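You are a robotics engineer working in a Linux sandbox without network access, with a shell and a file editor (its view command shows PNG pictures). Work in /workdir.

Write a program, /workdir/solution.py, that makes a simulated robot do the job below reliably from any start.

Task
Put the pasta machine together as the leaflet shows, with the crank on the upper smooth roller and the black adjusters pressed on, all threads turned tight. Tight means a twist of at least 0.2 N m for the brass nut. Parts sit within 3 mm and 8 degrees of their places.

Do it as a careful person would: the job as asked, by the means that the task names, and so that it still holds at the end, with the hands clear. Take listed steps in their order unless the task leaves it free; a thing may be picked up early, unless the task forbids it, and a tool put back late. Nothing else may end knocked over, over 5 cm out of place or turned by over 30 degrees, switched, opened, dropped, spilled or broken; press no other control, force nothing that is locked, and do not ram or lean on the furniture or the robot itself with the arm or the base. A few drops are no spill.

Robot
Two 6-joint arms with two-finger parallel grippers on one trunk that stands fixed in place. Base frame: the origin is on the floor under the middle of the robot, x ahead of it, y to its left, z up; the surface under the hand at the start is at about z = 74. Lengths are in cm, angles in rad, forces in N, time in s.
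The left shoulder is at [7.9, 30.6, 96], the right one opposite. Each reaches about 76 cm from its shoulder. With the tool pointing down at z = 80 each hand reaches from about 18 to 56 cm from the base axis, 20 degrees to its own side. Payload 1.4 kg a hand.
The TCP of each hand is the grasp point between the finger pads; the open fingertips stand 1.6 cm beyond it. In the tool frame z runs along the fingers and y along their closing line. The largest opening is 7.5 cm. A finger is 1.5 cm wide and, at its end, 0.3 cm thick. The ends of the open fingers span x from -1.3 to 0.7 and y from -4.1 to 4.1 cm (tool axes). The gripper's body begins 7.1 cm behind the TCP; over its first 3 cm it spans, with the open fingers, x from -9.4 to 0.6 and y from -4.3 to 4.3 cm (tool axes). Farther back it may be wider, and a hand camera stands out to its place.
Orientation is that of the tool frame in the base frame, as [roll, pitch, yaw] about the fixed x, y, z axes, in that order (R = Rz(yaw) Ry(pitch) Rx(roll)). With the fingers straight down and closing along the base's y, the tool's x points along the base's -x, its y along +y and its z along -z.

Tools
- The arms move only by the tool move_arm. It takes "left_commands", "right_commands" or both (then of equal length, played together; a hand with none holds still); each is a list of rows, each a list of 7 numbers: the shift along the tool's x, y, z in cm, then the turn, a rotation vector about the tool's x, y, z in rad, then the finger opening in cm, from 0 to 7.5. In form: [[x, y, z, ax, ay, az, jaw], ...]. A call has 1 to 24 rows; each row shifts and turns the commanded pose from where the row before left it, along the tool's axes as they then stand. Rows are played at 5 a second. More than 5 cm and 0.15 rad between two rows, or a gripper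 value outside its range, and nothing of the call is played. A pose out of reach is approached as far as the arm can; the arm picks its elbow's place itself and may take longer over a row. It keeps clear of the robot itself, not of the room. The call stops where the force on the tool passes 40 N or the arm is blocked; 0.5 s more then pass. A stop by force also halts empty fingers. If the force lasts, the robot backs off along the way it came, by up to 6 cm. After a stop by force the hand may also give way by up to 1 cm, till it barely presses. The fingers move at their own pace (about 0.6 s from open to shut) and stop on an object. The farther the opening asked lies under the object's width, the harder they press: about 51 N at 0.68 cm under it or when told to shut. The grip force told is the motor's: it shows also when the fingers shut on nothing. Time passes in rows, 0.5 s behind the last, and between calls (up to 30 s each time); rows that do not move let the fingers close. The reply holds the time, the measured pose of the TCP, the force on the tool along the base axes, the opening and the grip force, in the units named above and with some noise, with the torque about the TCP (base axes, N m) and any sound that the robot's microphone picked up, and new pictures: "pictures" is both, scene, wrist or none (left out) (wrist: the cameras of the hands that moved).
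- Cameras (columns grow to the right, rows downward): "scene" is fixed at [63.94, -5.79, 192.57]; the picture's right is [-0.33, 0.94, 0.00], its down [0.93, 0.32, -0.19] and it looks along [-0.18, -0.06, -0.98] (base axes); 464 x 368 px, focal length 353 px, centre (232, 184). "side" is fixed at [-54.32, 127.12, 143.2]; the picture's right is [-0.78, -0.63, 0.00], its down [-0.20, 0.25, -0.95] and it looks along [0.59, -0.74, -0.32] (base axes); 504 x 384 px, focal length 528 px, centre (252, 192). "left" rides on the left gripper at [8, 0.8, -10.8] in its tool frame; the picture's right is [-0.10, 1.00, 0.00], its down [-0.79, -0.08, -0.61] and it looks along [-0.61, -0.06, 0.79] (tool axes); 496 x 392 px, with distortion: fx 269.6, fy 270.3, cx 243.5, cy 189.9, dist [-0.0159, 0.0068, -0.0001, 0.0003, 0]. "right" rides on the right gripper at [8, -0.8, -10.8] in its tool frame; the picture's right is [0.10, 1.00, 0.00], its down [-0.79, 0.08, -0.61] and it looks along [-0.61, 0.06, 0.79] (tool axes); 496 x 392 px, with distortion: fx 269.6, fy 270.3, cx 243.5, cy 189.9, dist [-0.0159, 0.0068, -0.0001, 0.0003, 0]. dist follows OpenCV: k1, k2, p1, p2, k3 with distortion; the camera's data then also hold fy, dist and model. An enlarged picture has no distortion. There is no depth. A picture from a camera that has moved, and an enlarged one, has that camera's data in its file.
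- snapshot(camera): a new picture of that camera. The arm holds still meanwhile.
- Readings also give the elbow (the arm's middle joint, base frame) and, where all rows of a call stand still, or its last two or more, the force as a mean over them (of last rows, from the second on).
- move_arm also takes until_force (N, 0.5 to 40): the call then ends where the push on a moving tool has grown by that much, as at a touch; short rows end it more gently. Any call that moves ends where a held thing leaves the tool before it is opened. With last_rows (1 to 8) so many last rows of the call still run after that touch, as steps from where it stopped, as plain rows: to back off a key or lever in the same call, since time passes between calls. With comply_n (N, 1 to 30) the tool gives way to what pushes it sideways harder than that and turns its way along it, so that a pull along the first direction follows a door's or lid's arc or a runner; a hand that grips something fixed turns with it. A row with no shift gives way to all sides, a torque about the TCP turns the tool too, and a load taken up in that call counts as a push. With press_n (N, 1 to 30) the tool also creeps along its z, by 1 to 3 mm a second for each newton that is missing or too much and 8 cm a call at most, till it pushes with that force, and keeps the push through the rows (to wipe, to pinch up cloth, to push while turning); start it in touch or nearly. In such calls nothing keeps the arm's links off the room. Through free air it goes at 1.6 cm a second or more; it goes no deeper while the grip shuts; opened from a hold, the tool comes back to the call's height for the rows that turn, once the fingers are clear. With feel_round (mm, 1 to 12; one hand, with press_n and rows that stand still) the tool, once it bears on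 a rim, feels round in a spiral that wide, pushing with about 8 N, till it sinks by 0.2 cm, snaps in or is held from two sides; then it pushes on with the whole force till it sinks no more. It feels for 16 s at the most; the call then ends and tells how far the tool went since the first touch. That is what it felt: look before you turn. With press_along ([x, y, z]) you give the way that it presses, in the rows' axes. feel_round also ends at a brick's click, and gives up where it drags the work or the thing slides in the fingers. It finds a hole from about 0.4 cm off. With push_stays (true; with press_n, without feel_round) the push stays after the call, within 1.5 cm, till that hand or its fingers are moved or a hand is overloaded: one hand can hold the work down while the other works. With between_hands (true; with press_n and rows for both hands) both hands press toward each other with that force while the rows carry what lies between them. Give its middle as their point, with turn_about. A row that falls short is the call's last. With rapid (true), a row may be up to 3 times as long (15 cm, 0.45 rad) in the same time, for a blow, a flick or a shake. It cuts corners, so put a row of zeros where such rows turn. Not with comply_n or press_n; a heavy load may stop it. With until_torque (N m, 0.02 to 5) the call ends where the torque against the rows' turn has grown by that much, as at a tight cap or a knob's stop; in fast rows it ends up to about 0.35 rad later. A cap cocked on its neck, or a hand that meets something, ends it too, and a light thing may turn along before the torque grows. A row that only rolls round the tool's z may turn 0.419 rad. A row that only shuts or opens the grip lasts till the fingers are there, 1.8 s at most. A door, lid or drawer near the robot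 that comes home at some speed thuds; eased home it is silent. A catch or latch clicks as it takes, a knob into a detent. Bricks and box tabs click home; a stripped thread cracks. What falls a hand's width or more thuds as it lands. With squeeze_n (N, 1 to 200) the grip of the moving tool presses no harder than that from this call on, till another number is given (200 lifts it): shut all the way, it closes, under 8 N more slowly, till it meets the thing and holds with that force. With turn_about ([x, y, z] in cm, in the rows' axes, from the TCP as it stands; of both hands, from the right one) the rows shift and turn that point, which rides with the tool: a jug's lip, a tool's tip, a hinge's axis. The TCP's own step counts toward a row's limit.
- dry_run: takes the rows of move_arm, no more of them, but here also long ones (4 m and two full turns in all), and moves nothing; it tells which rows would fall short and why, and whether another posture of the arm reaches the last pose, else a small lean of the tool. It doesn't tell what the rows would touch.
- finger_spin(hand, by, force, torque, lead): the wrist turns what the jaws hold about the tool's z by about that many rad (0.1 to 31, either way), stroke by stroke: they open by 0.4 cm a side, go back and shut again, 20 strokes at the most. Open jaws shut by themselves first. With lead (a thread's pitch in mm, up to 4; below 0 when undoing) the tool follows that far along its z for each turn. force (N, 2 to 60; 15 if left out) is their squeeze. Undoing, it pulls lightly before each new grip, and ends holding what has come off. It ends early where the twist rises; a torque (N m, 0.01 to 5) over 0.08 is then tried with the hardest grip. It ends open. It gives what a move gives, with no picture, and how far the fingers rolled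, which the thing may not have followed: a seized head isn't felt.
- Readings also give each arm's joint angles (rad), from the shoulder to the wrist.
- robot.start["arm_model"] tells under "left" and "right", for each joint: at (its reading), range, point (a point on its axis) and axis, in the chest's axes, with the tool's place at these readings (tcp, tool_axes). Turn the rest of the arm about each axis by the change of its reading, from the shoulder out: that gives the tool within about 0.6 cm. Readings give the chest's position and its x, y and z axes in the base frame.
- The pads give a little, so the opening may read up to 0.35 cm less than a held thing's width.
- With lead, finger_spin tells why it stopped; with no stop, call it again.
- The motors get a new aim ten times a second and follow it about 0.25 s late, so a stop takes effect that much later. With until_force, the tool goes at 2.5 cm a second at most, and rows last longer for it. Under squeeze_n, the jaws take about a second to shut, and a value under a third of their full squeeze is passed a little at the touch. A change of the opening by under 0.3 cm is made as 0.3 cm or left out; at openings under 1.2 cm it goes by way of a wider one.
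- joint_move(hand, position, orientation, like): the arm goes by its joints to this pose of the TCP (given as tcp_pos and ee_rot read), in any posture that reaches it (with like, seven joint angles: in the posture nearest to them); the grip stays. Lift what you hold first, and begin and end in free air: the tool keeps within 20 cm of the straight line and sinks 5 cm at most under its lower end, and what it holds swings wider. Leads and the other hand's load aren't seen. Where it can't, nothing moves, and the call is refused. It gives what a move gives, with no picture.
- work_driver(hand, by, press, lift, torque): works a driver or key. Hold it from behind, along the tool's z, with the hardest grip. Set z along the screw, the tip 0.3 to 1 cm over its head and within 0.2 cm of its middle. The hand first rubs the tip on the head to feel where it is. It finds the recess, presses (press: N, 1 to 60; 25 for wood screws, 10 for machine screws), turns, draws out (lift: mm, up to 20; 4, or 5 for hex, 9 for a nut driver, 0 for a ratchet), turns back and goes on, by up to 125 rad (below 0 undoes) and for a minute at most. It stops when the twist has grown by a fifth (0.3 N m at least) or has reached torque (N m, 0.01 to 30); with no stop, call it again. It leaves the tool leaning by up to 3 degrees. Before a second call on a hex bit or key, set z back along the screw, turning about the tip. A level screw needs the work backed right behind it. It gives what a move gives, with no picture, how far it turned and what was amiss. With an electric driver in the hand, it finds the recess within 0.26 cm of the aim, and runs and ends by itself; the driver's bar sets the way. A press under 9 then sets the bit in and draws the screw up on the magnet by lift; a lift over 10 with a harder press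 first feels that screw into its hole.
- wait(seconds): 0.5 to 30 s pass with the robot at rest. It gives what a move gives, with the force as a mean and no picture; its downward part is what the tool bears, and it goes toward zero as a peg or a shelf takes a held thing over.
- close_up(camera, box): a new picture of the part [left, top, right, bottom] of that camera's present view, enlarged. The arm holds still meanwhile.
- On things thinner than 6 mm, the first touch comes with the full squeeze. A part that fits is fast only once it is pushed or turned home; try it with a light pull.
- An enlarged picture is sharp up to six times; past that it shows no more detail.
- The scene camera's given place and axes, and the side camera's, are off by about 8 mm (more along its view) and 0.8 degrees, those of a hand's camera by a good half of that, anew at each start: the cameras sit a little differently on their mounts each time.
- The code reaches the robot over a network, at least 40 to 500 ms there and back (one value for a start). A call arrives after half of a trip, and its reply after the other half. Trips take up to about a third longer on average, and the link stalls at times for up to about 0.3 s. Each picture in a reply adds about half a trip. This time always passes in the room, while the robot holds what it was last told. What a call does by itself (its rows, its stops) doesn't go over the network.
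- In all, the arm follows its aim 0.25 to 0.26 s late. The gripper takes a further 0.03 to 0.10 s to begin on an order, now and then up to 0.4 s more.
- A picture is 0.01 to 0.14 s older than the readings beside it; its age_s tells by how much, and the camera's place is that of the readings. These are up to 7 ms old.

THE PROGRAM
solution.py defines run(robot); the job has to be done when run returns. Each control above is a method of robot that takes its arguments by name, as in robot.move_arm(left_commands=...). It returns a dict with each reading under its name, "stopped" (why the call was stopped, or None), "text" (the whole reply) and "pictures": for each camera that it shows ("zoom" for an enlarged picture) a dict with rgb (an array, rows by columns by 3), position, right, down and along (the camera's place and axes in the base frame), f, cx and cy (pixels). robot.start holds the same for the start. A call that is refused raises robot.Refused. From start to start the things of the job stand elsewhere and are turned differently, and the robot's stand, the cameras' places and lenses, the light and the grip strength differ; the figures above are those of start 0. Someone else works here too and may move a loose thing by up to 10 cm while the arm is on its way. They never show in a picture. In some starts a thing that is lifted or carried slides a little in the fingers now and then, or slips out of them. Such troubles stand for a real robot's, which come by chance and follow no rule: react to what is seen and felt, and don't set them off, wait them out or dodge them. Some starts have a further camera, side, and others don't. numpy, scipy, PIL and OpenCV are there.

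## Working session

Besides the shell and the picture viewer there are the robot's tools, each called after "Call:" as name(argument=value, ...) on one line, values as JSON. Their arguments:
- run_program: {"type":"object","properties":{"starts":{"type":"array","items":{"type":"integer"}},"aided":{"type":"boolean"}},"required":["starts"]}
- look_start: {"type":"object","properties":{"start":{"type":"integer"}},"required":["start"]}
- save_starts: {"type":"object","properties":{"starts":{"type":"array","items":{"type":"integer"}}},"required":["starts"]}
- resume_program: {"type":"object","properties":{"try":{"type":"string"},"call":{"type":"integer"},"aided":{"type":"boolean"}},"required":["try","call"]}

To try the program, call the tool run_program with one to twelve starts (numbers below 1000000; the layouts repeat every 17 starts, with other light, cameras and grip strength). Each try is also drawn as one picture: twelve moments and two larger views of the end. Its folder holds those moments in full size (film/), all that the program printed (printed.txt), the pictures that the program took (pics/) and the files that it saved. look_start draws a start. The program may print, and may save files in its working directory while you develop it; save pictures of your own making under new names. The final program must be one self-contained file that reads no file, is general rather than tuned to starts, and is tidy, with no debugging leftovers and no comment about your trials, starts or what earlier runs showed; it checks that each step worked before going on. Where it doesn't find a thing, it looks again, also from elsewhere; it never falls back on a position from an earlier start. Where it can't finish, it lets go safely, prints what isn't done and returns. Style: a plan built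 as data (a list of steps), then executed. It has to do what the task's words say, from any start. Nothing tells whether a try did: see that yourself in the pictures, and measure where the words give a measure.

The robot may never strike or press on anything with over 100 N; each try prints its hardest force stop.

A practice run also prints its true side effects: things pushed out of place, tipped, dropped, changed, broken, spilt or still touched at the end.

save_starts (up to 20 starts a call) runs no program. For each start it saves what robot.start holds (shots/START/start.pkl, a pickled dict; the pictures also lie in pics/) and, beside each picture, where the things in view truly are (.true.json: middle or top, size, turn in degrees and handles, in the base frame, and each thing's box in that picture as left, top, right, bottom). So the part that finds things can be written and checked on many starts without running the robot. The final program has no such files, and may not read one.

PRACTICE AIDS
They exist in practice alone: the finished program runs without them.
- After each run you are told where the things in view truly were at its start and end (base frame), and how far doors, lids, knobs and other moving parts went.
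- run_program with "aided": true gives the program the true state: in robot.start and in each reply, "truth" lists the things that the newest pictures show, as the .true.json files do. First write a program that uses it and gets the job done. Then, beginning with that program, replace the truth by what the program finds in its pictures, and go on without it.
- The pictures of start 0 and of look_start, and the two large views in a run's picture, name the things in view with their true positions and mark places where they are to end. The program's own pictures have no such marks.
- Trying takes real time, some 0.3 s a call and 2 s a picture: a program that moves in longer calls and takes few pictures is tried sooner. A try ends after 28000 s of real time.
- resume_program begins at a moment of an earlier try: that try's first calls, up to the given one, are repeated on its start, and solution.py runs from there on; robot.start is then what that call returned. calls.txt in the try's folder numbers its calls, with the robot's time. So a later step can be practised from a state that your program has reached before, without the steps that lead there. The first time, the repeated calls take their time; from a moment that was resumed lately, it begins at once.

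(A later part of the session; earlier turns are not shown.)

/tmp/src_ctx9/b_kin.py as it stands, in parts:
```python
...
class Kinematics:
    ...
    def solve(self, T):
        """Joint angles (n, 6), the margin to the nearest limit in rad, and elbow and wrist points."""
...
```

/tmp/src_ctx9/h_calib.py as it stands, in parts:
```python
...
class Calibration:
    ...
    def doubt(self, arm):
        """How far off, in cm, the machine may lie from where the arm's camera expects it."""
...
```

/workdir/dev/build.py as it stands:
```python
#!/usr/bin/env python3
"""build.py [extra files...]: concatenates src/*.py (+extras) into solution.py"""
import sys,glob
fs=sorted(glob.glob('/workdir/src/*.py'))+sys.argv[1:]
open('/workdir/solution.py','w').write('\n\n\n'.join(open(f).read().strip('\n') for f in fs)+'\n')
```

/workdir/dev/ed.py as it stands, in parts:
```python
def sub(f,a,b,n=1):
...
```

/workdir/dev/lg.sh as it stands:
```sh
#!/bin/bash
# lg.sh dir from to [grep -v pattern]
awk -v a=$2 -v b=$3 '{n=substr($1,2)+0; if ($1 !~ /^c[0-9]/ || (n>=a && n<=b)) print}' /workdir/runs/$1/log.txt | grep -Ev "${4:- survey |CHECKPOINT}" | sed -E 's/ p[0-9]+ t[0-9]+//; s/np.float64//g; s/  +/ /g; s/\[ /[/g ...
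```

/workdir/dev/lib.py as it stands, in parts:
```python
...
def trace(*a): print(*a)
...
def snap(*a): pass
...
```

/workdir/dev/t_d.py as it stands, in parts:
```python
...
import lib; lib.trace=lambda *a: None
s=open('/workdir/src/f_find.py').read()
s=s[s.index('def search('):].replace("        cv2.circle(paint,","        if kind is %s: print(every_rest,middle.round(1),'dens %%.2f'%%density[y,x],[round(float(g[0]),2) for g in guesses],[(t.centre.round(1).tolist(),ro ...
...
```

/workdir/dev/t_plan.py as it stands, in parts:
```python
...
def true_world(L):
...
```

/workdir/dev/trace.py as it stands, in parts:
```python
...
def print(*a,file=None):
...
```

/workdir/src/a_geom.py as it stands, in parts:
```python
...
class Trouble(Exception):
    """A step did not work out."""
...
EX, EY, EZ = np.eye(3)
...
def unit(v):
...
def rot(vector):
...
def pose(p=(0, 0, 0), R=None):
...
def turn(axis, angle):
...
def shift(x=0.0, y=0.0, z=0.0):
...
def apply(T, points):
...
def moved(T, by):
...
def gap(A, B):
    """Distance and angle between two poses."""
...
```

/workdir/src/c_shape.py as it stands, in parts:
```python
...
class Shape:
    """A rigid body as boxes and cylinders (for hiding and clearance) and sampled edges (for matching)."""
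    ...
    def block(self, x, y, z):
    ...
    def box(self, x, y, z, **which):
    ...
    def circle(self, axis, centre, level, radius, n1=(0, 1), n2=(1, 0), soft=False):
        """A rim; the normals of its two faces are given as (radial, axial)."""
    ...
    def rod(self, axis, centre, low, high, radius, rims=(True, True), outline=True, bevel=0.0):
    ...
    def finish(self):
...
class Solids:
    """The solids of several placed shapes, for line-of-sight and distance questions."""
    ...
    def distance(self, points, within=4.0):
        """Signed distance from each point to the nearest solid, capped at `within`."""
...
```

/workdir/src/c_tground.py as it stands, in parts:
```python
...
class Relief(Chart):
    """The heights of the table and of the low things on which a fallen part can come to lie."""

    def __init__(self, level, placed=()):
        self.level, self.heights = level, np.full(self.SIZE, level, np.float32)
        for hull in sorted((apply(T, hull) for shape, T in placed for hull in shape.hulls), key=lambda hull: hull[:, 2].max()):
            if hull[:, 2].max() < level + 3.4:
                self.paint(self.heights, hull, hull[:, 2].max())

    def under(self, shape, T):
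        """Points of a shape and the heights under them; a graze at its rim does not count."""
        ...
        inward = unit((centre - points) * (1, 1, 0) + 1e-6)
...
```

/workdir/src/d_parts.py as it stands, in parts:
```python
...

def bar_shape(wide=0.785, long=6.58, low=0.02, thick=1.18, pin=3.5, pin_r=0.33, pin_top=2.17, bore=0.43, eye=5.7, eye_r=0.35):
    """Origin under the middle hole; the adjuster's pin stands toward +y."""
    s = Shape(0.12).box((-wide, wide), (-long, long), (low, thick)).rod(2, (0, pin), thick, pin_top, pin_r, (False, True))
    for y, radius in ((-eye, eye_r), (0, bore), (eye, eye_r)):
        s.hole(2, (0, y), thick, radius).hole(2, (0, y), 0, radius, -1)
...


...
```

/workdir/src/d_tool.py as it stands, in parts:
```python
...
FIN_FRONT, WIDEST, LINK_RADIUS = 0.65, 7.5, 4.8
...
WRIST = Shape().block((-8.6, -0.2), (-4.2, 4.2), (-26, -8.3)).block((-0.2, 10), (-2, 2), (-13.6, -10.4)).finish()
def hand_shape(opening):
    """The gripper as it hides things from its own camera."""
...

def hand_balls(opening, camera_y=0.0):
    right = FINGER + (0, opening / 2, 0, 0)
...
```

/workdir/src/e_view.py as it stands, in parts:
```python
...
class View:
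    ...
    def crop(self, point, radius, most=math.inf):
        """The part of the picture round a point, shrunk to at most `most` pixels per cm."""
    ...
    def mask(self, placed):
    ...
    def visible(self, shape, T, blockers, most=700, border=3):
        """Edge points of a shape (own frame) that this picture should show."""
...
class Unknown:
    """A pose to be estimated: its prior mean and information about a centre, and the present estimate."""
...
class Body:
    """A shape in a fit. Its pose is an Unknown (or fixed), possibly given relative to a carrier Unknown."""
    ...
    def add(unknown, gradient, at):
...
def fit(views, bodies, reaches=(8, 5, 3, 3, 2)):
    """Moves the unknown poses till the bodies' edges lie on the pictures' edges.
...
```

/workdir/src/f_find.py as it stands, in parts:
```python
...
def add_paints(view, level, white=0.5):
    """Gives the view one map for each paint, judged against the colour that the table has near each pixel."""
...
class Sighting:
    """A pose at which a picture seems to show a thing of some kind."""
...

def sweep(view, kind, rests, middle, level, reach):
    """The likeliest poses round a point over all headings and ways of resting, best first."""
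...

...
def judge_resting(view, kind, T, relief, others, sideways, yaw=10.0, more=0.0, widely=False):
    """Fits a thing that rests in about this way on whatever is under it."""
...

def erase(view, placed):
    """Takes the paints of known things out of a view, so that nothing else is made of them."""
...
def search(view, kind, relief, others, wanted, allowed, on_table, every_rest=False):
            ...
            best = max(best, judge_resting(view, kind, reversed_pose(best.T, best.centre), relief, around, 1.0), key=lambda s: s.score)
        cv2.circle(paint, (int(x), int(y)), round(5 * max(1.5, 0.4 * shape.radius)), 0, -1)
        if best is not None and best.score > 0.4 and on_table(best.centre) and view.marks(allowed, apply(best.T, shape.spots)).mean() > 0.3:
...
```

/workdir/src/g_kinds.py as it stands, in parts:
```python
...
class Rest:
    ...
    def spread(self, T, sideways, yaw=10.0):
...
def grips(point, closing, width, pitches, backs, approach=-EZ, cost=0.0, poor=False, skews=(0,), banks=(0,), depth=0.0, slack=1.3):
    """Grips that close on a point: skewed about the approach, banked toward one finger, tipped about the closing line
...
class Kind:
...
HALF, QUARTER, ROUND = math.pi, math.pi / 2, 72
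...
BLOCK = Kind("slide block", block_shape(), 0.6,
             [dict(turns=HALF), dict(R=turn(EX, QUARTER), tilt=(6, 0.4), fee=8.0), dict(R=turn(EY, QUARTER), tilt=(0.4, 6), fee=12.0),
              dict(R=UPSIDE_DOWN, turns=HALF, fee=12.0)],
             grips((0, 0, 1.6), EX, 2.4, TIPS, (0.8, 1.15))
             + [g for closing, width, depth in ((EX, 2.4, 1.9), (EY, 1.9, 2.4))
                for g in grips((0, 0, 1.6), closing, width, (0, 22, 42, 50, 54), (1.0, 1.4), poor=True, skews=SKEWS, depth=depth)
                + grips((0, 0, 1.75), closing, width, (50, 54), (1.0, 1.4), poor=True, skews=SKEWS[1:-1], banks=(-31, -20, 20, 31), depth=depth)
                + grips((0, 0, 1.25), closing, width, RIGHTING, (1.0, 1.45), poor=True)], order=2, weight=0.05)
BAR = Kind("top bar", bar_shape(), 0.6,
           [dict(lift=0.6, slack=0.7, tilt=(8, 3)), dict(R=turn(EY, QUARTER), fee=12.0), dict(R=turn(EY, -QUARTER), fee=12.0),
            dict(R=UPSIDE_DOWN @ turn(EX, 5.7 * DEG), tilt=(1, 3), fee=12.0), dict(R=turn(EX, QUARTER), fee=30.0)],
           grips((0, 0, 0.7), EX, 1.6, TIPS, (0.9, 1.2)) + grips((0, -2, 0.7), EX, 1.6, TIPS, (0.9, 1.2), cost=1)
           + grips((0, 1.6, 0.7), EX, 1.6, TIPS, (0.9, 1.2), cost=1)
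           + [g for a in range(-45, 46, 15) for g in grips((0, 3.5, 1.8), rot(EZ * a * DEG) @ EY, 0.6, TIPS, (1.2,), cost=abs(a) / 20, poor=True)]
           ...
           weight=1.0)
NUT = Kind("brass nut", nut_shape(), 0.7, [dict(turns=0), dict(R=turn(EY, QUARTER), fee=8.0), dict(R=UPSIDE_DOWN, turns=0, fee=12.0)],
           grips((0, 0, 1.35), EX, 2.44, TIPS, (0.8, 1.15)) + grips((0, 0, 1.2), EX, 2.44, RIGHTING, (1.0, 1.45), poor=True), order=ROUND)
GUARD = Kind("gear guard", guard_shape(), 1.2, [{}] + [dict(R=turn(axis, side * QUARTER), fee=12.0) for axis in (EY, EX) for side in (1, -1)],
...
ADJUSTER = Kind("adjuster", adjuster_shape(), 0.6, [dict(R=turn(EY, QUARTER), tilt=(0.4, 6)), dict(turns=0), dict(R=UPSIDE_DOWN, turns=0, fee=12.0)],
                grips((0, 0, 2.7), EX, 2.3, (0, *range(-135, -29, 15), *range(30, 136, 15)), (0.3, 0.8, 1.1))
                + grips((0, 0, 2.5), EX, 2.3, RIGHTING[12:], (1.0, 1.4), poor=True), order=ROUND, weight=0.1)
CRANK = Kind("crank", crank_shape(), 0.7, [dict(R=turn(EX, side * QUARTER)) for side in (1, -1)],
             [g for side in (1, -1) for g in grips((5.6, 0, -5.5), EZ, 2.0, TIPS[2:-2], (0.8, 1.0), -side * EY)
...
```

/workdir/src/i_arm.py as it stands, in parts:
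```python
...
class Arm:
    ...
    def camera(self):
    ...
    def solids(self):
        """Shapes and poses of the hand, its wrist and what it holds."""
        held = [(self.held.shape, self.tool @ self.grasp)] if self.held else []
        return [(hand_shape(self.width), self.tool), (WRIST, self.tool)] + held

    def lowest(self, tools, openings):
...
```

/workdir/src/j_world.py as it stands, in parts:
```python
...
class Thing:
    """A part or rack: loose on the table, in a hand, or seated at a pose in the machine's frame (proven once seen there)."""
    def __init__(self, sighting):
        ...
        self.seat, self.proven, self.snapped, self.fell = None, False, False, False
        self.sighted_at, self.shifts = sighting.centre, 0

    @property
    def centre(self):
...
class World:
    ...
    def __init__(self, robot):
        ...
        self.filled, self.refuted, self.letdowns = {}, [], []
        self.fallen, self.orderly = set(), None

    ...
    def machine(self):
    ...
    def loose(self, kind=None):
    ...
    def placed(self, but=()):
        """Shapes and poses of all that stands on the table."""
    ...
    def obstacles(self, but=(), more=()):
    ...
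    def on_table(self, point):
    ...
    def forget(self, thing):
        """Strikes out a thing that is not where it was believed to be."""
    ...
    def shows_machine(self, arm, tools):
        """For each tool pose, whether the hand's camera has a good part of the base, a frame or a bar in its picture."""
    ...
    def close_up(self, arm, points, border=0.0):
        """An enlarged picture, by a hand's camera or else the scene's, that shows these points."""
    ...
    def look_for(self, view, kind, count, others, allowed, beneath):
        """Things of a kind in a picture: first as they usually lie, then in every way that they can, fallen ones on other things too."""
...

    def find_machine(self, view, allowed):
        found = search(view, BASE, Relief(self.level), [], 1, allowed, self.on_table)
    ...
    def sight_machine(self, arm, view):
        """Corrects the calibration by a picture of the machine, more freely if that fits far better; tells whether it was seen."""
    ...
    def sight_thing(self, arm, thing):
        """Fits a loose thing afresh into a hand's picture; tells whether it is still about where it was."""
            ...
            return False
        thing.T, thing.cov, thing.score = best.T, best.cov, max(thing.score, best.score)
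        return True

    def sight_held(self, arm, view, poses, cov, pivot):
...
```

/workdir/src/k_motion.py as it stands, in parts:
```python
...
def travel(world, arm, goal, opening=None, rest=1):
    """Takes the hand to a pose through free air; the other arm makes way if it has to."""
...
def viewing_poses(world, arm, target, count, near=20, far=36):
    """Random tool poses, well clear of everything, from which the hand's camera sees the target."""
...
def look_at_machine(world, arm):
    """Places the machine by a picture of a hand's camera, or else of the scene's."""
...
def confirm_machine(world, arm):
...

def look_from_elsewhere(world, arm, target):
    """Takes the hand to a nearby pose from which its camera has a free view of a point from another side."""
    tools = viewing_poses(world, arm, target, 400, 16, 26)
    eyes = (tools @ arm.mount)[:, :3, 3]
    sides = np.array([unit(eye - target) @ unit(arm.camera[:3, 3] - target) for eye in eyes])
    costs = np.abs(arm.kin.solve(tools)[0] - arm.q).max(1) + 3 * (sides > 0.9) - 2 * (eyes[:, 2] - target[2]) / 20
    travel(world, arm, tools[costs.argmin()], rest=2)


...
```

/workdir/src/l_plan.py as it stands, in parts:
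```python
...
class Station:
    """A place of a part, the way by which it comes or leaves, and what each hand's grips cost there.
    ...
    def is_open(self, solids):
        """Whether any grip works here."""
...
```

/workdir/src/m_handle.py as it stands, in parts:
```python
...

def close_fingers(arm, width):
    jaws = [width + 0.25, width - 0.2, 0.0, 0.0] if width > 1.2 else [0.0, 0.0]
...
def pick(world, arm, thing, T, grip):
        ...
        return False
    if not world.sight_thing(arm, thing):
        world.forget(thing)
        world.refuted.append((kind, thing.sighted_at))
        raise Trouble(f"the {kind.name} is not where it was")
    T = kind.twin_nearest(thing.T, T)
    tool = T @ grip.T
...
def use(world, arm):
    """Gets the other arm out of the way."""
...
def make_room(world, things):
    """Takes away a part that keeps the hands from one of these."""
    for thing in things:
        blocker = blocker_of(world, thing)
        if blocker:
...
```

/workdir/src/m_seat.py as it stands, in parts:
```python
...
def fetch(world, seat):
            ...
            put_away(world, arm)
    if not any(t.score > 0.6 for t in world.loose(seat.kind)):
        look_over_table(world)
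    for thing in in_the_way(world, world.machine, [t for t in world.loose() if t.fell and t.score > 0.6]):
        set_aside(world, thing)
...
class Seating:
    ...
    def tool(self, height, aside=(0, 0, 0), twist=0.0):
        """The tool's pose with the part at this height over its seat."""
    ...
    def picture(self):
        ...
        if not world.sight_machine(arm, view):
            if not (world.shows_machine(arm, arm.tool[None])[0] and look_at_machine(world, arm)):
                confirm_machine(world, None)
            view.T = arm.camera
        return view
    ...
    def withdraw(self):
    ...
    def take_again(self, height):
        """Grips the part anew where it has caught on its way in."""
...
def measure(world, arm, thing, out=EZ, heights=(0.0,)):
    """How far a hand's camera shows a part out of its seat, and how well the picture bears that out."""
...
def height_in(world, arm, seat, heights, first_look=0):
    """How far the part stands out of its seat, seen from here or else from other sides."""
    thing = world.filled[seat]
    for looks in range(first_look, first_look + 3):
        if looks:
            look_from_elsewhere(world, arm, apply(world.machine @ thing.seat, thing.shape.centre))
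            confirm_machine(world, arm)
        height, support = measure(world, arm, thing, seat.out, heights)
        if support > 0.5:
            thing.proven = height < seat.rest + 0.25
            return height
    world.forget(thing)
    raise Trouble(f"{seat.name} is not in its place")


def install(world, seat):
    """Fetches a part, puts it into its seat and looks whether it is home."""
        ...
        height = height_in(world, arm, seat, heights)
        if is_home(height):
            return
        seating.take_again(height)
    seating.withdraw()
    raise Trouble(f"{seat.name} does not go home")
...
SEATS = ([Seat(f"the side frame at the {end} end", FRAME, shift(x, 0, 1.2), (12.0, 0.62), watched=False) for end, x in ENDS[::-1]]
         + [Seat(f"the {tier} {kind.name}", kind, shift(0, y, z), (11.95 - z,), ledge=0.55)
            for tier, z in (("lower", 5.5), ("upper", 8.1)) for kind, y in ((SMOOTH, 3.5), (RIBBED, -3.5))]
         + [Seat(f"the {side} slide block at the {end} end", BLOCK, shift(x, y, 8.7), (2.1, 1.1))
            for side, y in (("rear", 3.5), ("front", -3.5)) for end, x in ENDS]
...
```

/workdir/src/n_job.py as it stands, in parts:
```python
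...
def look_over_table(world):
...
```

```bash
cd /workdir/dev; python3 - <<'E'
from ed import sub
# arm links hide things from the scene camera
sub('i_arm.py', '''        """Shapes and poses of the hand, its wrist and what it holds."""
        held = [(self.held.shape, self.tool @ self.grasp)] if self.held else []
        return [(hand_shape(self.width), self.tool), (WRIST, self.tool)] + held
''', '''        """Shapes and poses of the arm, its hand and what that holds."""
        held = [(self.held.shape, self.tool @ self.grasp)] if self.held else []
        joints = [self.kin.root, *self.kin.solve(self.tool)[2][0]]
        return [(hand_shape(self.width), self.tool), (WRIST, self.tool), *map(limb, joints, joints[1:]), *held]
''')
sub('d_tool.py', '''def hand_balls(''', '''def limb(a, b):
    """Shape and pose of the link between two joints."""
    shape = Shape().rod(2, (0, 0), -4, np.linalg.norm(b - a) + 4, LINK_RADIUS).finish()
    return shape, pose(a, Rotation.align_vectors([b - a], [EZ])[0].as_matrix())


def hand_balls(''')
sub('m_seat.py', '''            if not (world.shows_machine(arm, arm.tool[None])[0] and look_at_machine(world, arm)):
                confirm_machine(world, None)
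''', '''            seen = world.shows_machine(arm, arm.tool[None])[0] and look_at_machine(world, arm) or look_at_machine(world, None)
            if self.seat.watched and not seen:
                raise Trouble("the machine is not where it was")
''')
# the bar's pin
sub('d_parts.py', '''def bar_shape(wide=0.785, long=6.58, low=0.02, thick=1.18, pin=3.5, pin_r=0.33, pin_top=2.17, bore=0.43, eye=5.7, eye_r=0.35):
    """Origin under the middle hole; the adjuster's pin stands toward +y."""
    s = Shape(0.12).box((-wide, wide), (-long, long), (low, thick)).rod(2, (0, pin), thick, pin_top, pin_r, (False, True))
''', '''def with_pin(s):
    """Adds the top bar's pin for the adjuster."""
    return s.rod(2, (0, 3.5), 1.18, 2.17, 0.33, (False, True))


def bar_shape(wide=0.785, long=6.58, low=0.02, thick=1.18, bore=0.43, eye=5.7, eye_r=0.35):
    """Origin under the middle hole; the adjuster's pin stands toward +y."""
    s = with_pin(Shape(0.12).box((-wide, wide), (-long, long), (low, thick)))
''')
sub('g_kinds.py', '''NUT = Kind("brass nut"''', '''PIN = with_pin(Shape(0.05)).finish()
FLIPS = np.array([shift(z=0.6) @ R @ shift(z=-0.6) for R in (np.eye(4), turn(EZ, HALF), turn(EY, HALF), turn(EX, HALF))])
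NUT = Kind("brass nut"''')
sub('g_kinds.py', '''RIGHTING, (1.0, 1.45), poor=True), order=ROUND)''', '''RIGHTING, (1.0, 1.45), poor=True)
           + grips((0, 0, 0.95), EZ, 1.9, (0,), (0.7, 1.2), EX, poor=True, skews=(-15, 0, 15), depth=2.0), order=ROUND)''')
sub('g_kinds.py', '''RIGHTING[12:], (1.0, 1.4), poor=True), order=ROUND''', '''RIGHTING[12:], (1.0, 1.4), poor=True)
                + grips((0, 0, 1.7), EZ, 3.4, (0,), (0.7, 1.2), EX, poor=True, skews=(-15, 0, 15), depth=2.0), order=ROUND''')
sub('f_find.py', '''def sweep(''', '''def pin_evidence(view, T, others):
    """For each of the four flips in which a top bar fills the same space, how far a picture speaks for its pin being there."""
    evidence = []
    for P in T @ FLIPS:
        middle = apply(P, PIN.centre)
        part, pin = view.crop(middle, 1.6, 45.0), Body(PIN, Unknown(P, spread(0.05, 0.3), middle))
        whole = len(part.visible(PIN, P, Solids([(PIN, P)]), border=-1000))
        fit([(part, None)], [pin] + [Body(s, Q, matched=False) for s, Q in [(BAR.shape, P)] + others], (4, 3, 2))
        evidence.append((pin.support - 0.27) * min(1.0, pin.seen / max(whole, 1)))
    return np.array(evidence)


def sweep(''')
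sub('j_world.py', '''        self.sighted_at, self.shifts = sighting.centre, 0
''', '''        self.sighted_at, self.shifts, self.examined, self.pin = sighting.centre, 0, False, np.zeros(4)
''')
sub('j_world.py', '''        thing.T, thing.cov, thing.score = best.T, best.cov, max(thing.score, best.score)
        return True
''', '''        thing.T = self.flip_to_pin(view, thing, best.T, others) if kind is BAR else best.T
        thing.cov, thing.score = best.cov, max(thing.score, best.score)
        return True

    def flip_to_pin(self, view, bar, T, others):
        """The flip of a bar's fitted pose that all looks for its pin so far speak for."""
        poses = T @ FLIPS
        former = int(np.argmin([gap(P, bar.T)[1] for P in poses]))
        votes = bar.pin[np.arange(4) ^ former] * (gap(poses[former], bar.T)[1] < 0.7) + pin_evidence(view, T, others) + (0.04, 0, 0, 0)
        for k, P in enumerate(poses):
            votes[k] -= max(0.0, self.level - 0.45 - apply(P, PIN.corners)[:, 2].min()) + 0.3 * (P[2, 2] < -0.7 and BAR not in self.fallen)
        bar.pin = votes[np.arange(4) ^ votes.argmax()]
        trace("pin", votes)
        return poses[votes.argmax()]
''')
sub('m_seat.py', '''def install(world, seat):''', '''def is_reversed(world, arm, bar):
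    """Whether a seated bar has its pin at the wrong end; it is looked at from the side while that is in doubt."""
    lead = bar.pin[0] - bar.pin[1]
    for _ in range(4):
        if abs(lead) > 0.45:
            break
        look_from_elsewhere(world, arm, apply(world.machine @ bar.seat, bar.shape.outline), [bar])
        view = world.close_up(arm, apply(world.machine @ bar.seat, bar.shape.corners), 3.0)
        if world.sight_machine(arm, view) and abs(unit(view.T[:3, 3] - apply(world.machine, bar.seat[:3, 3])) @ world.machine[:3, 1]) < 0.85:
            evidence = pin_evidence(view, world.machine @ bar.seat, world.built([bar]) + [(hand_shape(arm.width), arm.tool)])
            lead += evidence[0] - evidence[1]
            trace("pin at seat", evidence, lead)
    return lead < -0.1


def install(world, seat):''')
sub('m_seat.py', '''        if is_home(height):
            return
        seating.take_again(height)
''', '''        if is_home(height) and not (seat.kind is BAR and is_reversed(world, arm, seating.thing)):
            return
        seating.take_again(height)
        if is_home(height):
            seating.withdraw()
            arm.hold, arm.held.pin = arm.hold @ FLIPS[1], np.zeros(4)
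            raise Trouble(f"{seat.name} is the wrong way round")
''')
# stricter seat check
sub('m_seat.py', '''    thing = world.filled[seat]
    for looks in range(first_look, first_look + 3):
        if looks:
            look_from_elsewhere(world, arm, apply(world.machine @ thing.seat, thing.shape.centre))
            confirm_machine(world, arm)
        height, support = measure(world, arm, thing, seat.out, heights)
        if support > 0.5:
''', '''    thing, glimpses = world.filled[seat], 0
    for looks in range(first_look, first_look + 4):
        if looks:
            look_from_elsewhere(world, arm, apply(world.machine @ thing.seat, thing.shape.outline), [thing])
            confirm_machine(world, arm)
        height, support = measure(world, arm, thing, seat.out, heights)
        glimpses += support > 0.5
        if support > (0.64 if seat.kind.sure > 0.6 else 0.5) or glimpses == 3:
''')
sub('k_motion.py', '''def look_from_elsewhere(world, arm, target):
    """Takes the hand to a nearby pose from which its camera has a free view of a point from another side."""
    tools = viewing_poses(world, arm, target, 400, 16, 26)
    eyes = (tools @ arm.mount)[:, :3, 3]
    sides = np.array([unit(eye - target) @ unit(arm.camera[:3, 3] - target) for eye in eyes])
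    costs = np.abs(arm.kin.solve(tools)[0] - arm.q).max(1) + 3 * (sides > 0.9) - 2 * (eyes[:, 2] - target[2]) / 20
    travel(world, arm, tools[costs.argmin()], rest=2)
''', '''def look_from_elsewhere(world, arm, points, but=()):
    """Takes the hand to a nearby pose from which its camera has a free view of some points from another side; gives the points in view."""
    target, solids = points.mean(0), world.obstacles(but)
    tools = next((found for far in (26, 45) if len(found := viewing_poses(world, arm, target, 400, 16, far))), None)
    if tools is None:
        raise Trouble(f"the {arm.hand} hand finds no place to look from")
    eyes = (tools @ arm.mount)[:, :3, 3]
    sides = np.array([unit(eye - target) @ unit(arm.camera[:3, 3] - target) for eye in eyes])
    hidden = np.array([solids.hidden(eye, points) for eye in eyes])
    costs = np.abs(arm.kin.solve(tools)[0] - arm.q).max(1) + 3 * (sides > 0.9) - (eyes[:, 2] - target[2]) / 20 + 6 * hidden.mean(1)
    travel(world, arm, tools[costs.argmin()], rest=2)
    return ~hidden[costs.argmin()]
''')
# parts that lie across the machine
sub('c_tground.py', '''    """The heights of the table and of the low things on which a fallen part can come to lie."""

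    def __init__(self, level, placed=()):
        self.level, self.heights = level, np.full(self.SIZE, level, np.float32)
''', '''    """The heights of the table and of the things, up to a top, on which a fallen part can come to lie."""

    def __init__(self, level, placed=(), top=3.4):
        self.level, self.placed, self.heights = level, placed, np.full(self.SIZE, level, np.float32)
''')
sub('c_tground.py', "< level + 3.4:", "< level + top:")
sub('f_find.py', '''def erase(''', '''def aloft(view, sighting, relief, others):
    """A sighting of a long part, or one of it lying across tall things if that fits as well."""
    shape, ray = sighting.kind.shape, sighting.centre - view.T[:3, 3]
    for height, top in ((9.5, 10.2), (12.0, 12.5)):
        upper, T = Relief(relief.level, relief.placed, top), moved(sighting.T, ray / ray[2] * (relief.level + height + 1 - sighting.centre[2]))
        if shape.radius > 3 and np.mean(upper.under(shape, T)[1] > relief.level + height - 1.5) > 0.08:
            rival = judge_resting(view, sighting.kind, T, upper, others, 1.5)
            if rival.score > sighting.score - 0.03:
                return rival
    return sighting


def erase(''')
sub('f_find.py', '''        cv2.circle(paint, (int(x)''', '''        if best is not None and relief.placed:
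            best = aloft(view, best, relief, around)
        cv2.circle(paint, (int(x)''')
# closer looks
sub('m_handle.py', '''    if not world.sight_thing(arm, thing):
        world.forget(thing)
        world.refuted.append((kind, thing.sighted_at))
        raise Trouble(f"the {kind.name} is not where it was")
    T = kind''', '''    confirm_thing(world, arm, thing)
    T = kind''')
sub('m_handle.py', '''def close_fingers(''', '''def confirm_thing(world, arm, thing):
    """Places a loose thing anew by a hand's camera, or else strikes it out."""
    if not world.sight_thing(arm, thing):
        world.forget(thing)
        world.refuted.append((thing.kind, thing.sighted_at))
        raise Trouble(f"the {thing.kind.name} is not where it was")


def arm_beside(world, point):
    """The arm on whose side a point lies, with the other one out of its way."""
    return use(world, min(world.arms.values(), key=lambda arm: np.linalg.norm(arm.kin.root - point)))


def search_closely(world, kind):
    """Looks for a missing part with the hands' cameras: in and round the machine, where one fell, and then all over the table."""
    patch = np.array([(x, y, 1.0) for x in np.linspace(-7, 7, 6) for y in np.linspace(-7, 7, 6)])
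    places = [apply(world.machine, (x, 0, 1.2)) for x in (0, 0, -13, 13)] + world.drops.get(kind, [])[-1:]
    for place in places + [(x, y, world.level) for y in (-40, -20, 0, 20, 40) for x in (38, 58)]:
        points = patch + place
        if world.on_table(points.mean(0)):
            arm = arm_beside(world, points.mean(0))
            look_from_elsewhere(world, arm, points[world.obstacles().distance(points) > 0.3])
            if world.scan(arm, kind, points.mean(0)):
                return


def close_fingers(''')
sub('m_handle.py', '''    world.forget(thing)
    world.fallen.add(thing.kind)
''', '''    world.forget(thing)
    world.fallen.add(thing.kind)
    world.drops.setdefault(thing.kind, []).append((*arm.tool[:2, 3], world.level))
''')
sub('m_handle.py', '''    """Takes away a part that keeps the hands from one of these."""
    for thing in things:
''', '''    """Takes away a part that keeps the hands from one of these; a doubtful one is first looked at from close by."""
    for thing in things:
        if not thing.examined and (thing.fell or thing.score < 0.75):
            thing.examined, arm = True, arm_beside(world, thing.centre)
            look_from_elsewhere(world, arm, apply(thing.T, thing.shape.outline), [thing])
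            return confirm_thing(world, arm, thing)
''')
sub('m_seat.py', '''    if not any(t.score > 0.6 for t in world.loose(seat.kind)):
        look_over_table(world)
''', '''    for look in (look_over_table, lambda world: search_closely(world, seat.kind)):
        if not any(t.score > 0.6 for t in world.loose(seat.kind)):
            look(world)
''')
sub('j_world.py', "self.fallen, self.orderly = set(), None", "self.fallen, self.drops, self.orderly = set(), {}, None")
sub('j_world.py', '''    def find_machine(''', '''    def scan(self, arm, kind, point):
        """Looks for a part round a point with a hand's camera; tells whether one was found."""
        corners = point + np.array([(-12, -12, 0), (12, -12, 0), (12, 12, 0), (-12, 12, 0)])
        view = add_paints(self.close_up(arm, corners), self.level, white=0.1)
        if self.shows_machine(arm, arm.tool[None])[0]:
            self.sight_machine(arm, view)
        doubtful, hand = self.loose(kind), [(hand_shape(arm.width), arm.tool)]
        others, view.changed = self.placed(doubtful), np.True_
        erase(view, others)
        allowed = view.mask([(Shape().block(*zip(corners.min(0), corners.max(0) + (0, 0, 1))).finish(), np.eye(4))]) & ~view.mask(hand)
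        found = [t for t in self.look_for(view, kind, 1, others + hand, allowed, others) if t.score > 0.62][:1]
        trace("scan", kind.name, point, [(t.centre, t.score) for t in found])
        snap("scan", view, [Body(t.shape, t.T) for t in found])
        if found:
            self.things = [t for t in self.things if t not in doubtful] + found
        return bool(found)

    def find_machine(''')
E
grep -n "look_from_elsewhere" ../src/*.py; cat > t_in.py <<'E'
from t_plan import *
rng=np.random.default_rng(1)
for kind in (BLOCK,NUT,ADJUSTER):
    seat=[s for s in SEATS if s.kind is kind][0]
    w=true_world(0); w.calibration.machine=pose((43,0,74),rot(EZ*QUARTER)); w.things=[]
    for s in SEATS[:SEATS.index(seat)]:
        t=Thing(Sighting(s.kind,np.eye(4),None,1)); t.seat=s.T; w.things.append(t)
    built=Solids(w.built()); res={}
    for n in range(70):
        rest=kind.rests[rng.integers(3)]; xy=rng.uniform((-17,-11),(13,11))
        on=-14<xy[0]<10.4 and abs(xy[1])<7.5
        T=turn(EZ,rng.uniform(0,7))@rest.down; T=w.machine@moved(T,(*(xy-apply(T,kind.shape.centre)[:2]),1.2*on))
        if built.distance(apply(T,kind.shape.skin)).min()<-0.02: continue
        th=Thing(Sighting(kind,T,spread(.1,1),1)); w.things.append(th)
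        ok=Station(w,th,T).is_open(w.obstacles([th])); w.things.remove(th)
        zone='table' if not on else 'pocket' if xy[0]<-9 else 'gap' if abs(xy[1])<2 else 'under' if abs(xy[1])<5 else 'edge'
        res.setdefault(zone,[]).append(int(ok))
    print(kind.name,{k:'%d/%d'%(sum(v),len(v)) for k,v in res.items()},flush=True)
E
python3 t_in.py 2>&1 | tail
```

```text
../src/k_motion.py:188:def look_from_elsewhere(world, arm, points, but=()):
../src/m_handle.py:39:            look_from_elsewhere(world, arm, points[world.obstacles().distance(points) > 0.3])
../src/m_handle.py:171:            look_from_elsewhere(world, arm, apply(thing.T, thing.shape.outline), [thing])
../src/m_seat.py:296:            look_from_elsewhere(world, arm, apply(world.machine @ thing.seat, thing.shape.outline), [thing])
../src/m_seat.py:313:        look_from_elsewhere(world, arm, apply(world.machine @ bar.seat, bar.shape.outline), [bar])
slide block {'table': '14/20', 'under': '0/9', 'gap': '0/3', 'edge': '3/9', 'pocket': '2/2'}
brass nut {'table': '20/21', 'under': '0/5', 'gap': '0/6', 'edge': '1/3', 'pocket': '3/4'}
adjuster {'table': '16/18', 'gap': '0/4', 'edge': '1/8', 'pocket': '0/1', 'under': '0/1'}
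```

```bash
cd /workdir; bash dev/lg.sh 046_start77 257 300 | grep -v "sight \|rivals" | cut -c1-130 | head -24;  bash dev/lg.sh 046_start77 300 420 | grep "in touch\|thing\|pick\|put\|approach" | cut -c1-130 | head -22; echo; bash dev/lg.sh 046_start81 368 425 | grep -v "sight \|rivals\|held" | cut -c1-130 | head -34
```

```text
c273 STEP fit the lower smooth roller
c276 thing smooth roller score .64 [.16 1.7 1.26] turn 1.7 [38.23 42.18 77.3]
c276 pick left smooth roller off 2.13 1.7 room 1.64 margin .11
c278 thing smooth roller score .69 [-.14 -.67 -.12] turn 1.9 [38.08 41.51 77.18]
c278 pick left smooth roller off .70 1.9 room .82 margin .19
c283 held smooth roller support .69 seen 190 [.16 -.01 .35] [-.01 -1.83 -.11] width 2.56
c285 held smooth roller support .68 seen 191 [.01 0. .08] [-.03 -.57 -.03] width 2.56
c285 approach room [.07 2.95] [.77 .57] [.44 -.27 6.83] [-.28 .04 -.76]
c286 move [6.75 4.5] [0. 0. 0.] .0 -> [-.04 -.02 6.3] [.64 -.11 .09] [-1.1, -1.7, 7.6]
c287 held smooth roller support .68 seen 190 [-.04 .01 .04] [-.01 -1.21 -.01] width 2.56
c287 held smooth roller support .67 seen 185 [-.05 .02 .08] [-.02 -1.26 -.12] width 2.56
c287 in touch [-.13 -.03 6.38] [.61 -1.35 -.02]
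c288 move 7.449999999999999 [.08 .02 0.] -.0 -> [-.09 .45 8.52] [1.29 -.72 .4] [-3.2, 2.1, -2.8]
c289 move 7.1499999999999995 [0. 0. 0.] .0 -> [-.22 .19 7.92] [.65 -.26 .37] [.7, -1.1, -1.7]
c290 move 7.1499999999999995 [0. 0. 0.] .0 -> [-.23 .17 7.8] [.55 -.16 .28] [-1.4, .7, -3.2]
c291 move [5.3] [-.12 .08 0.] .0 -> [-.16 .11 6.57] [.51 -.29 .2] [.4, -.6, 3.9]
c292 move [4.5] [.08 .02 0.] -.0 -> [-.17 .14 6.54] [.52 -.32 .26] [-.4, .6, 8.9]
c293 held smooth roller support .63 seen 183 [-.02 -0. .02] [.03 -.86 .26] width 2.56
c293 held smooth roller support .67 seen 191 [-.06 -.02 .04] [.02 -1.16 .18] width 2.56
c293 in touch [-.03 .15 6.41] [.54 -1.43 -.13]
c294 move 7.449999999999999 [.1 -.07 0.] .0 -> [-.3 .18 8.34] [.64 -.51 .2] [-2.7, 3.1, -3.0]
c295 move 7.1499999999999995 [0. 0. 0.] .0 -> [-.26 .2 7.95] [.5 -.26 .55] [-.5, -.2, -1.9]
c296 move 7.1499999999999995 [0. 0. 0.] .0 -> [-.21 .23 7.89] [.57 -.26 .21] [-.1, -.5, -1.6]
c297 move [5.39] [-.11 .11 0.] .0 -> [-.15 .16 6.49] [.39 -.25 .1] [-.9, 1.4, 1.0]
c303 in touch [.04 -.05 6.37] [.48 -.85 -.11]
c311 in touch [-.19 -.02 6.39] [.33 -1.07 -.32]
c318 in touch [-.47 -.01 6.38] [.38 -.79 -.18]
c326 in touch [-.22 -.07 6.39] [.31 -.64 -.13]
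c333 in touch [.01 -.03 6.43] [.04 -.61 -.07]
c340 in touch [.47 -.04 6.45] [.94 -.72 -.05]
c347 in touch [.03 -.05 6.36] [.68 .85 -.03]
c355 in touch [-0. -.02 6.38] [.17 -.24 .23]
c362 in touch [-.06 .4 6.33] [1.5 .5 -.25]
c370 in touch [.27 .28 6.46] [2.03 -2.21 -.27]
c380 put smooth roller [.31 .04 -.1]
c411 thing smooth roller score .43 [-.08 3.17 .47] turn 3.5 [50.25 42.88 78.36]
c411 pick left smooth roller off 3.20 3.5 room .99 margin .17
c413 thing smooth roller score .49 [.73 .43 .23] turn 1.0 [50.98 43.31 78.6]
c413 pick left smooth roller off .88 1.0 room .77 margin .18
c420 TEXT ['stopped in row 11 (left hand): the held thing left the tool; the commanded pose is now the measured one'] None
c420 stopped left stopped in row 11 (left hand): the held thing left the tool; the commanded pose is now the measured one

c368 move 13.0 [1.17 -.59 0.] .0 -> [1.26 -.86 12.71] [-.27 .33 .1] [1.0, 3.4, -2.0]
c369 move [12.3 10.6] [1.17 -.59 0.] .0 -> [.91 -.48 11.06] [.58 .87 0.] [-.7, -.2, -2.3]
c370 move 13.0 [.91 -.48 0.] .0 -> [1.04 -.82 12.84] [-.11 -.41 .31] [-1.3, -3.1, -4.3]
c371 move 13.34076894529178 [.21 -.34 0.] -.0 -> [.67 -.41 13.6] [-.11 -.01 -.29] [-.9, -3.4, -3.6]
c372 move 12.7 [0. 0. 0.] .0 -> [-.51 .27 13.34] [.97 1.52 .15] [-1.9, -2.8, -2.9]
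c373 move 12.7 [0. 0. 0.] .0 -> [-.12 -.05 13.18] [.38 .57 .16] [-.9, -4.7, -2.9]
c374 move [12.3 10.6] [.21 -.34 0.] -.0 -> [-.63 .03 11.08] [1.44 2.06 -.5] [.4, 1.4, -.8]
c375 move 11.580478638384227 [.34 .26 0.] 2.9 -> [-.55 .06 11.54] [.61 1.7 3.1] [2.5, 3.4, -2.6]
c376 move 8.03697719959482 [0. 0. 0.] .0 -> [-.63 .11 9.52] [.77 1.6 .43] [-2.1, -2.9, .7]
c377 move 6.020543434569941 [0. 0. 0.] .0 -> [-.71 .3 6.37] [1.36 1.58 .02] [.2, 1.9, .3]
c378 move 2.865694425336404 [0. 0. 0.] .0 -> [-.81 .31 3.24] [1.39 1.52 .05] [-.6, 2.3, .1]
c379 move 13.0 [-.81 .31 0.] .0 -> [-.81 .24 13.32] [.29 .25 .13] [-2.2, -3.8, -3.3]
c380 move 13.821163279039443 [1.22 -.72 0.] .0 -> [1.07 -.73 13.62] [.34 .53 -.02] [1.6, 4.1, -1.9]
c381 move [12.3 10.6] [1.22 -.72 0.] .0 -> [1. -.66 11.01] [.42 .65 .01] [.0, .1, -2.6]
c383 in touch [1.03 -.67 11.01] [.44 .26 .18]
c384 move 13.0 [1.03 -.67 0.] .0 -> [1.08 -.66 12.59] [.07 .03 -.05] [-.2, .5, -4.5]
c385 move 13.09156290593669 [.45 .27 0.] -.0 -> [.38 -.01 13.34] [.27 .43 .29] [-1.3, -3.3, -4.2]
c386 move 12.7 [0. 0. 0.] .0 -> [.16 .14 13.16] [.94 .02 -.1] [-1.3, -4.0, -3.3]
c387 move [12.3 10.6] [.45 .27 0.] -.0 -> [-.62 .32 10.91] [.5 2.34 .4] [-.4, .8, -1.3]
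c388 move 11.414151829599192 [-.39 .16 0.] -3.3 -> [-.53 .38 11.64] [.46 .82 -3.41] [-.2, -3.1, -3.7]
c389 move 8.139666840995424 [0. 0. 0.] .0 -> [-.65 .33 8.91] [1.13 1.91 -.32] [1.2, 3.7, -3.4]
c390 move 5.413488848173724 [0. 0. 0.] .0 -> [-.72 .28 5.48] [.83 1.11 .59] [-.5, .4, -1.2]
c391 move 1.9768845179515777 [0. 0. 0.] .0 -> [-.77 .38 2.29] [1.1 1.14 .14] [-.3, 2.4, .4]
c392 in touch [-.65 .36 2.26] [1.03 .78 .09]
c393 move 2.7637286152579463 [.23 -.5 0.] 1.9 -> [-.7 -.06 2.31] [.83 1.15 2.72] [5.2, 6.5, -7.0]
c394 move 1.3199999999999998 [0. 0. 0.] .0 -> [-.59 .04 1.99] [.59 .7 .58] [-4.2, -2.1, -1.4]
c395 move 1.3199999999999998 [0. 0. 0.] .0 -> [-.62 .06 2.02] [.63 .72 .58] [-.4, 1.6, 2.1]
c396 move [-.48] [-.31 .03 0.] .0 -> [-.6 .3 1.97] [2.33 .21 -.15] [-6.8, -2.8, 7.1]
c397 move [2.47 -.53] [-.21 .32 0.] .0 -> [-.64 .16 2.] [1.05 .16 .32] [-7.1, -1.1, 8.8]
c398 move [2.5 -.5] [-.53 .03 0.] .0 -> [-.64 .15 1.98] [1.21 .09 .17] [-7.5, -4.0, 9.4]
c399 move [2.48 -.52] [-.1 -.14 0.] .0 -> [-.66 .18 2.] [1.47 .66 .08] [-6.8, -1.1, 7.9]
c400 move [2.5 -.5] [-.42 .52 0.] .0 -> [-.54 .18 1.96] [1.18 -.72 .32] [-10.2, -2.7, 10.9]
c402 move 14.4 [-.58 .06 0.] .0 -> [-.19 -.1 14.41] [.42 -.09 -.24] [-.1, .4, -4.0]
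c402 TROUBLE the side frame at the guard end jams 
```

```bash
cd /workdir; python3 dev/build.py dev/trace.py; wc -l solution.py src/*.py; ls runs | tail -15; df -h /workdir | tail -1
```

```text
  3412 solution.py
    86 src/a_geom.py
    87 src/b_kin.py
   177 src/c_shape.py
    48 src/c_tground.py
   119 src/d_parts.py
    44 src/d_tool.py
   351 src/e_view.py
   221 src/f_find.py
   119 src/g_kinds.py
   113 src/h_calib.py
   226 src/i_arm.py
   363 src/j_world.py
   218 src/k_motion.py
   187 src/l_plan.py
   176 src/m_handle.py
   369 src/m_seat.py
   112 src/m_thread.py
    73 src/m_tpress.py
   128 src/n_job.py
   100 src/o_run.py
  6729 total
044_start67
044_start68
044_start69
045_start70
045_start71
045_start72
045_start73
045_start74
045_start75
046_start76
046_start77
046_start78
046_start79
046_start81
046_start82
/dev/vda        252G  7.8G   74G  10% /
```

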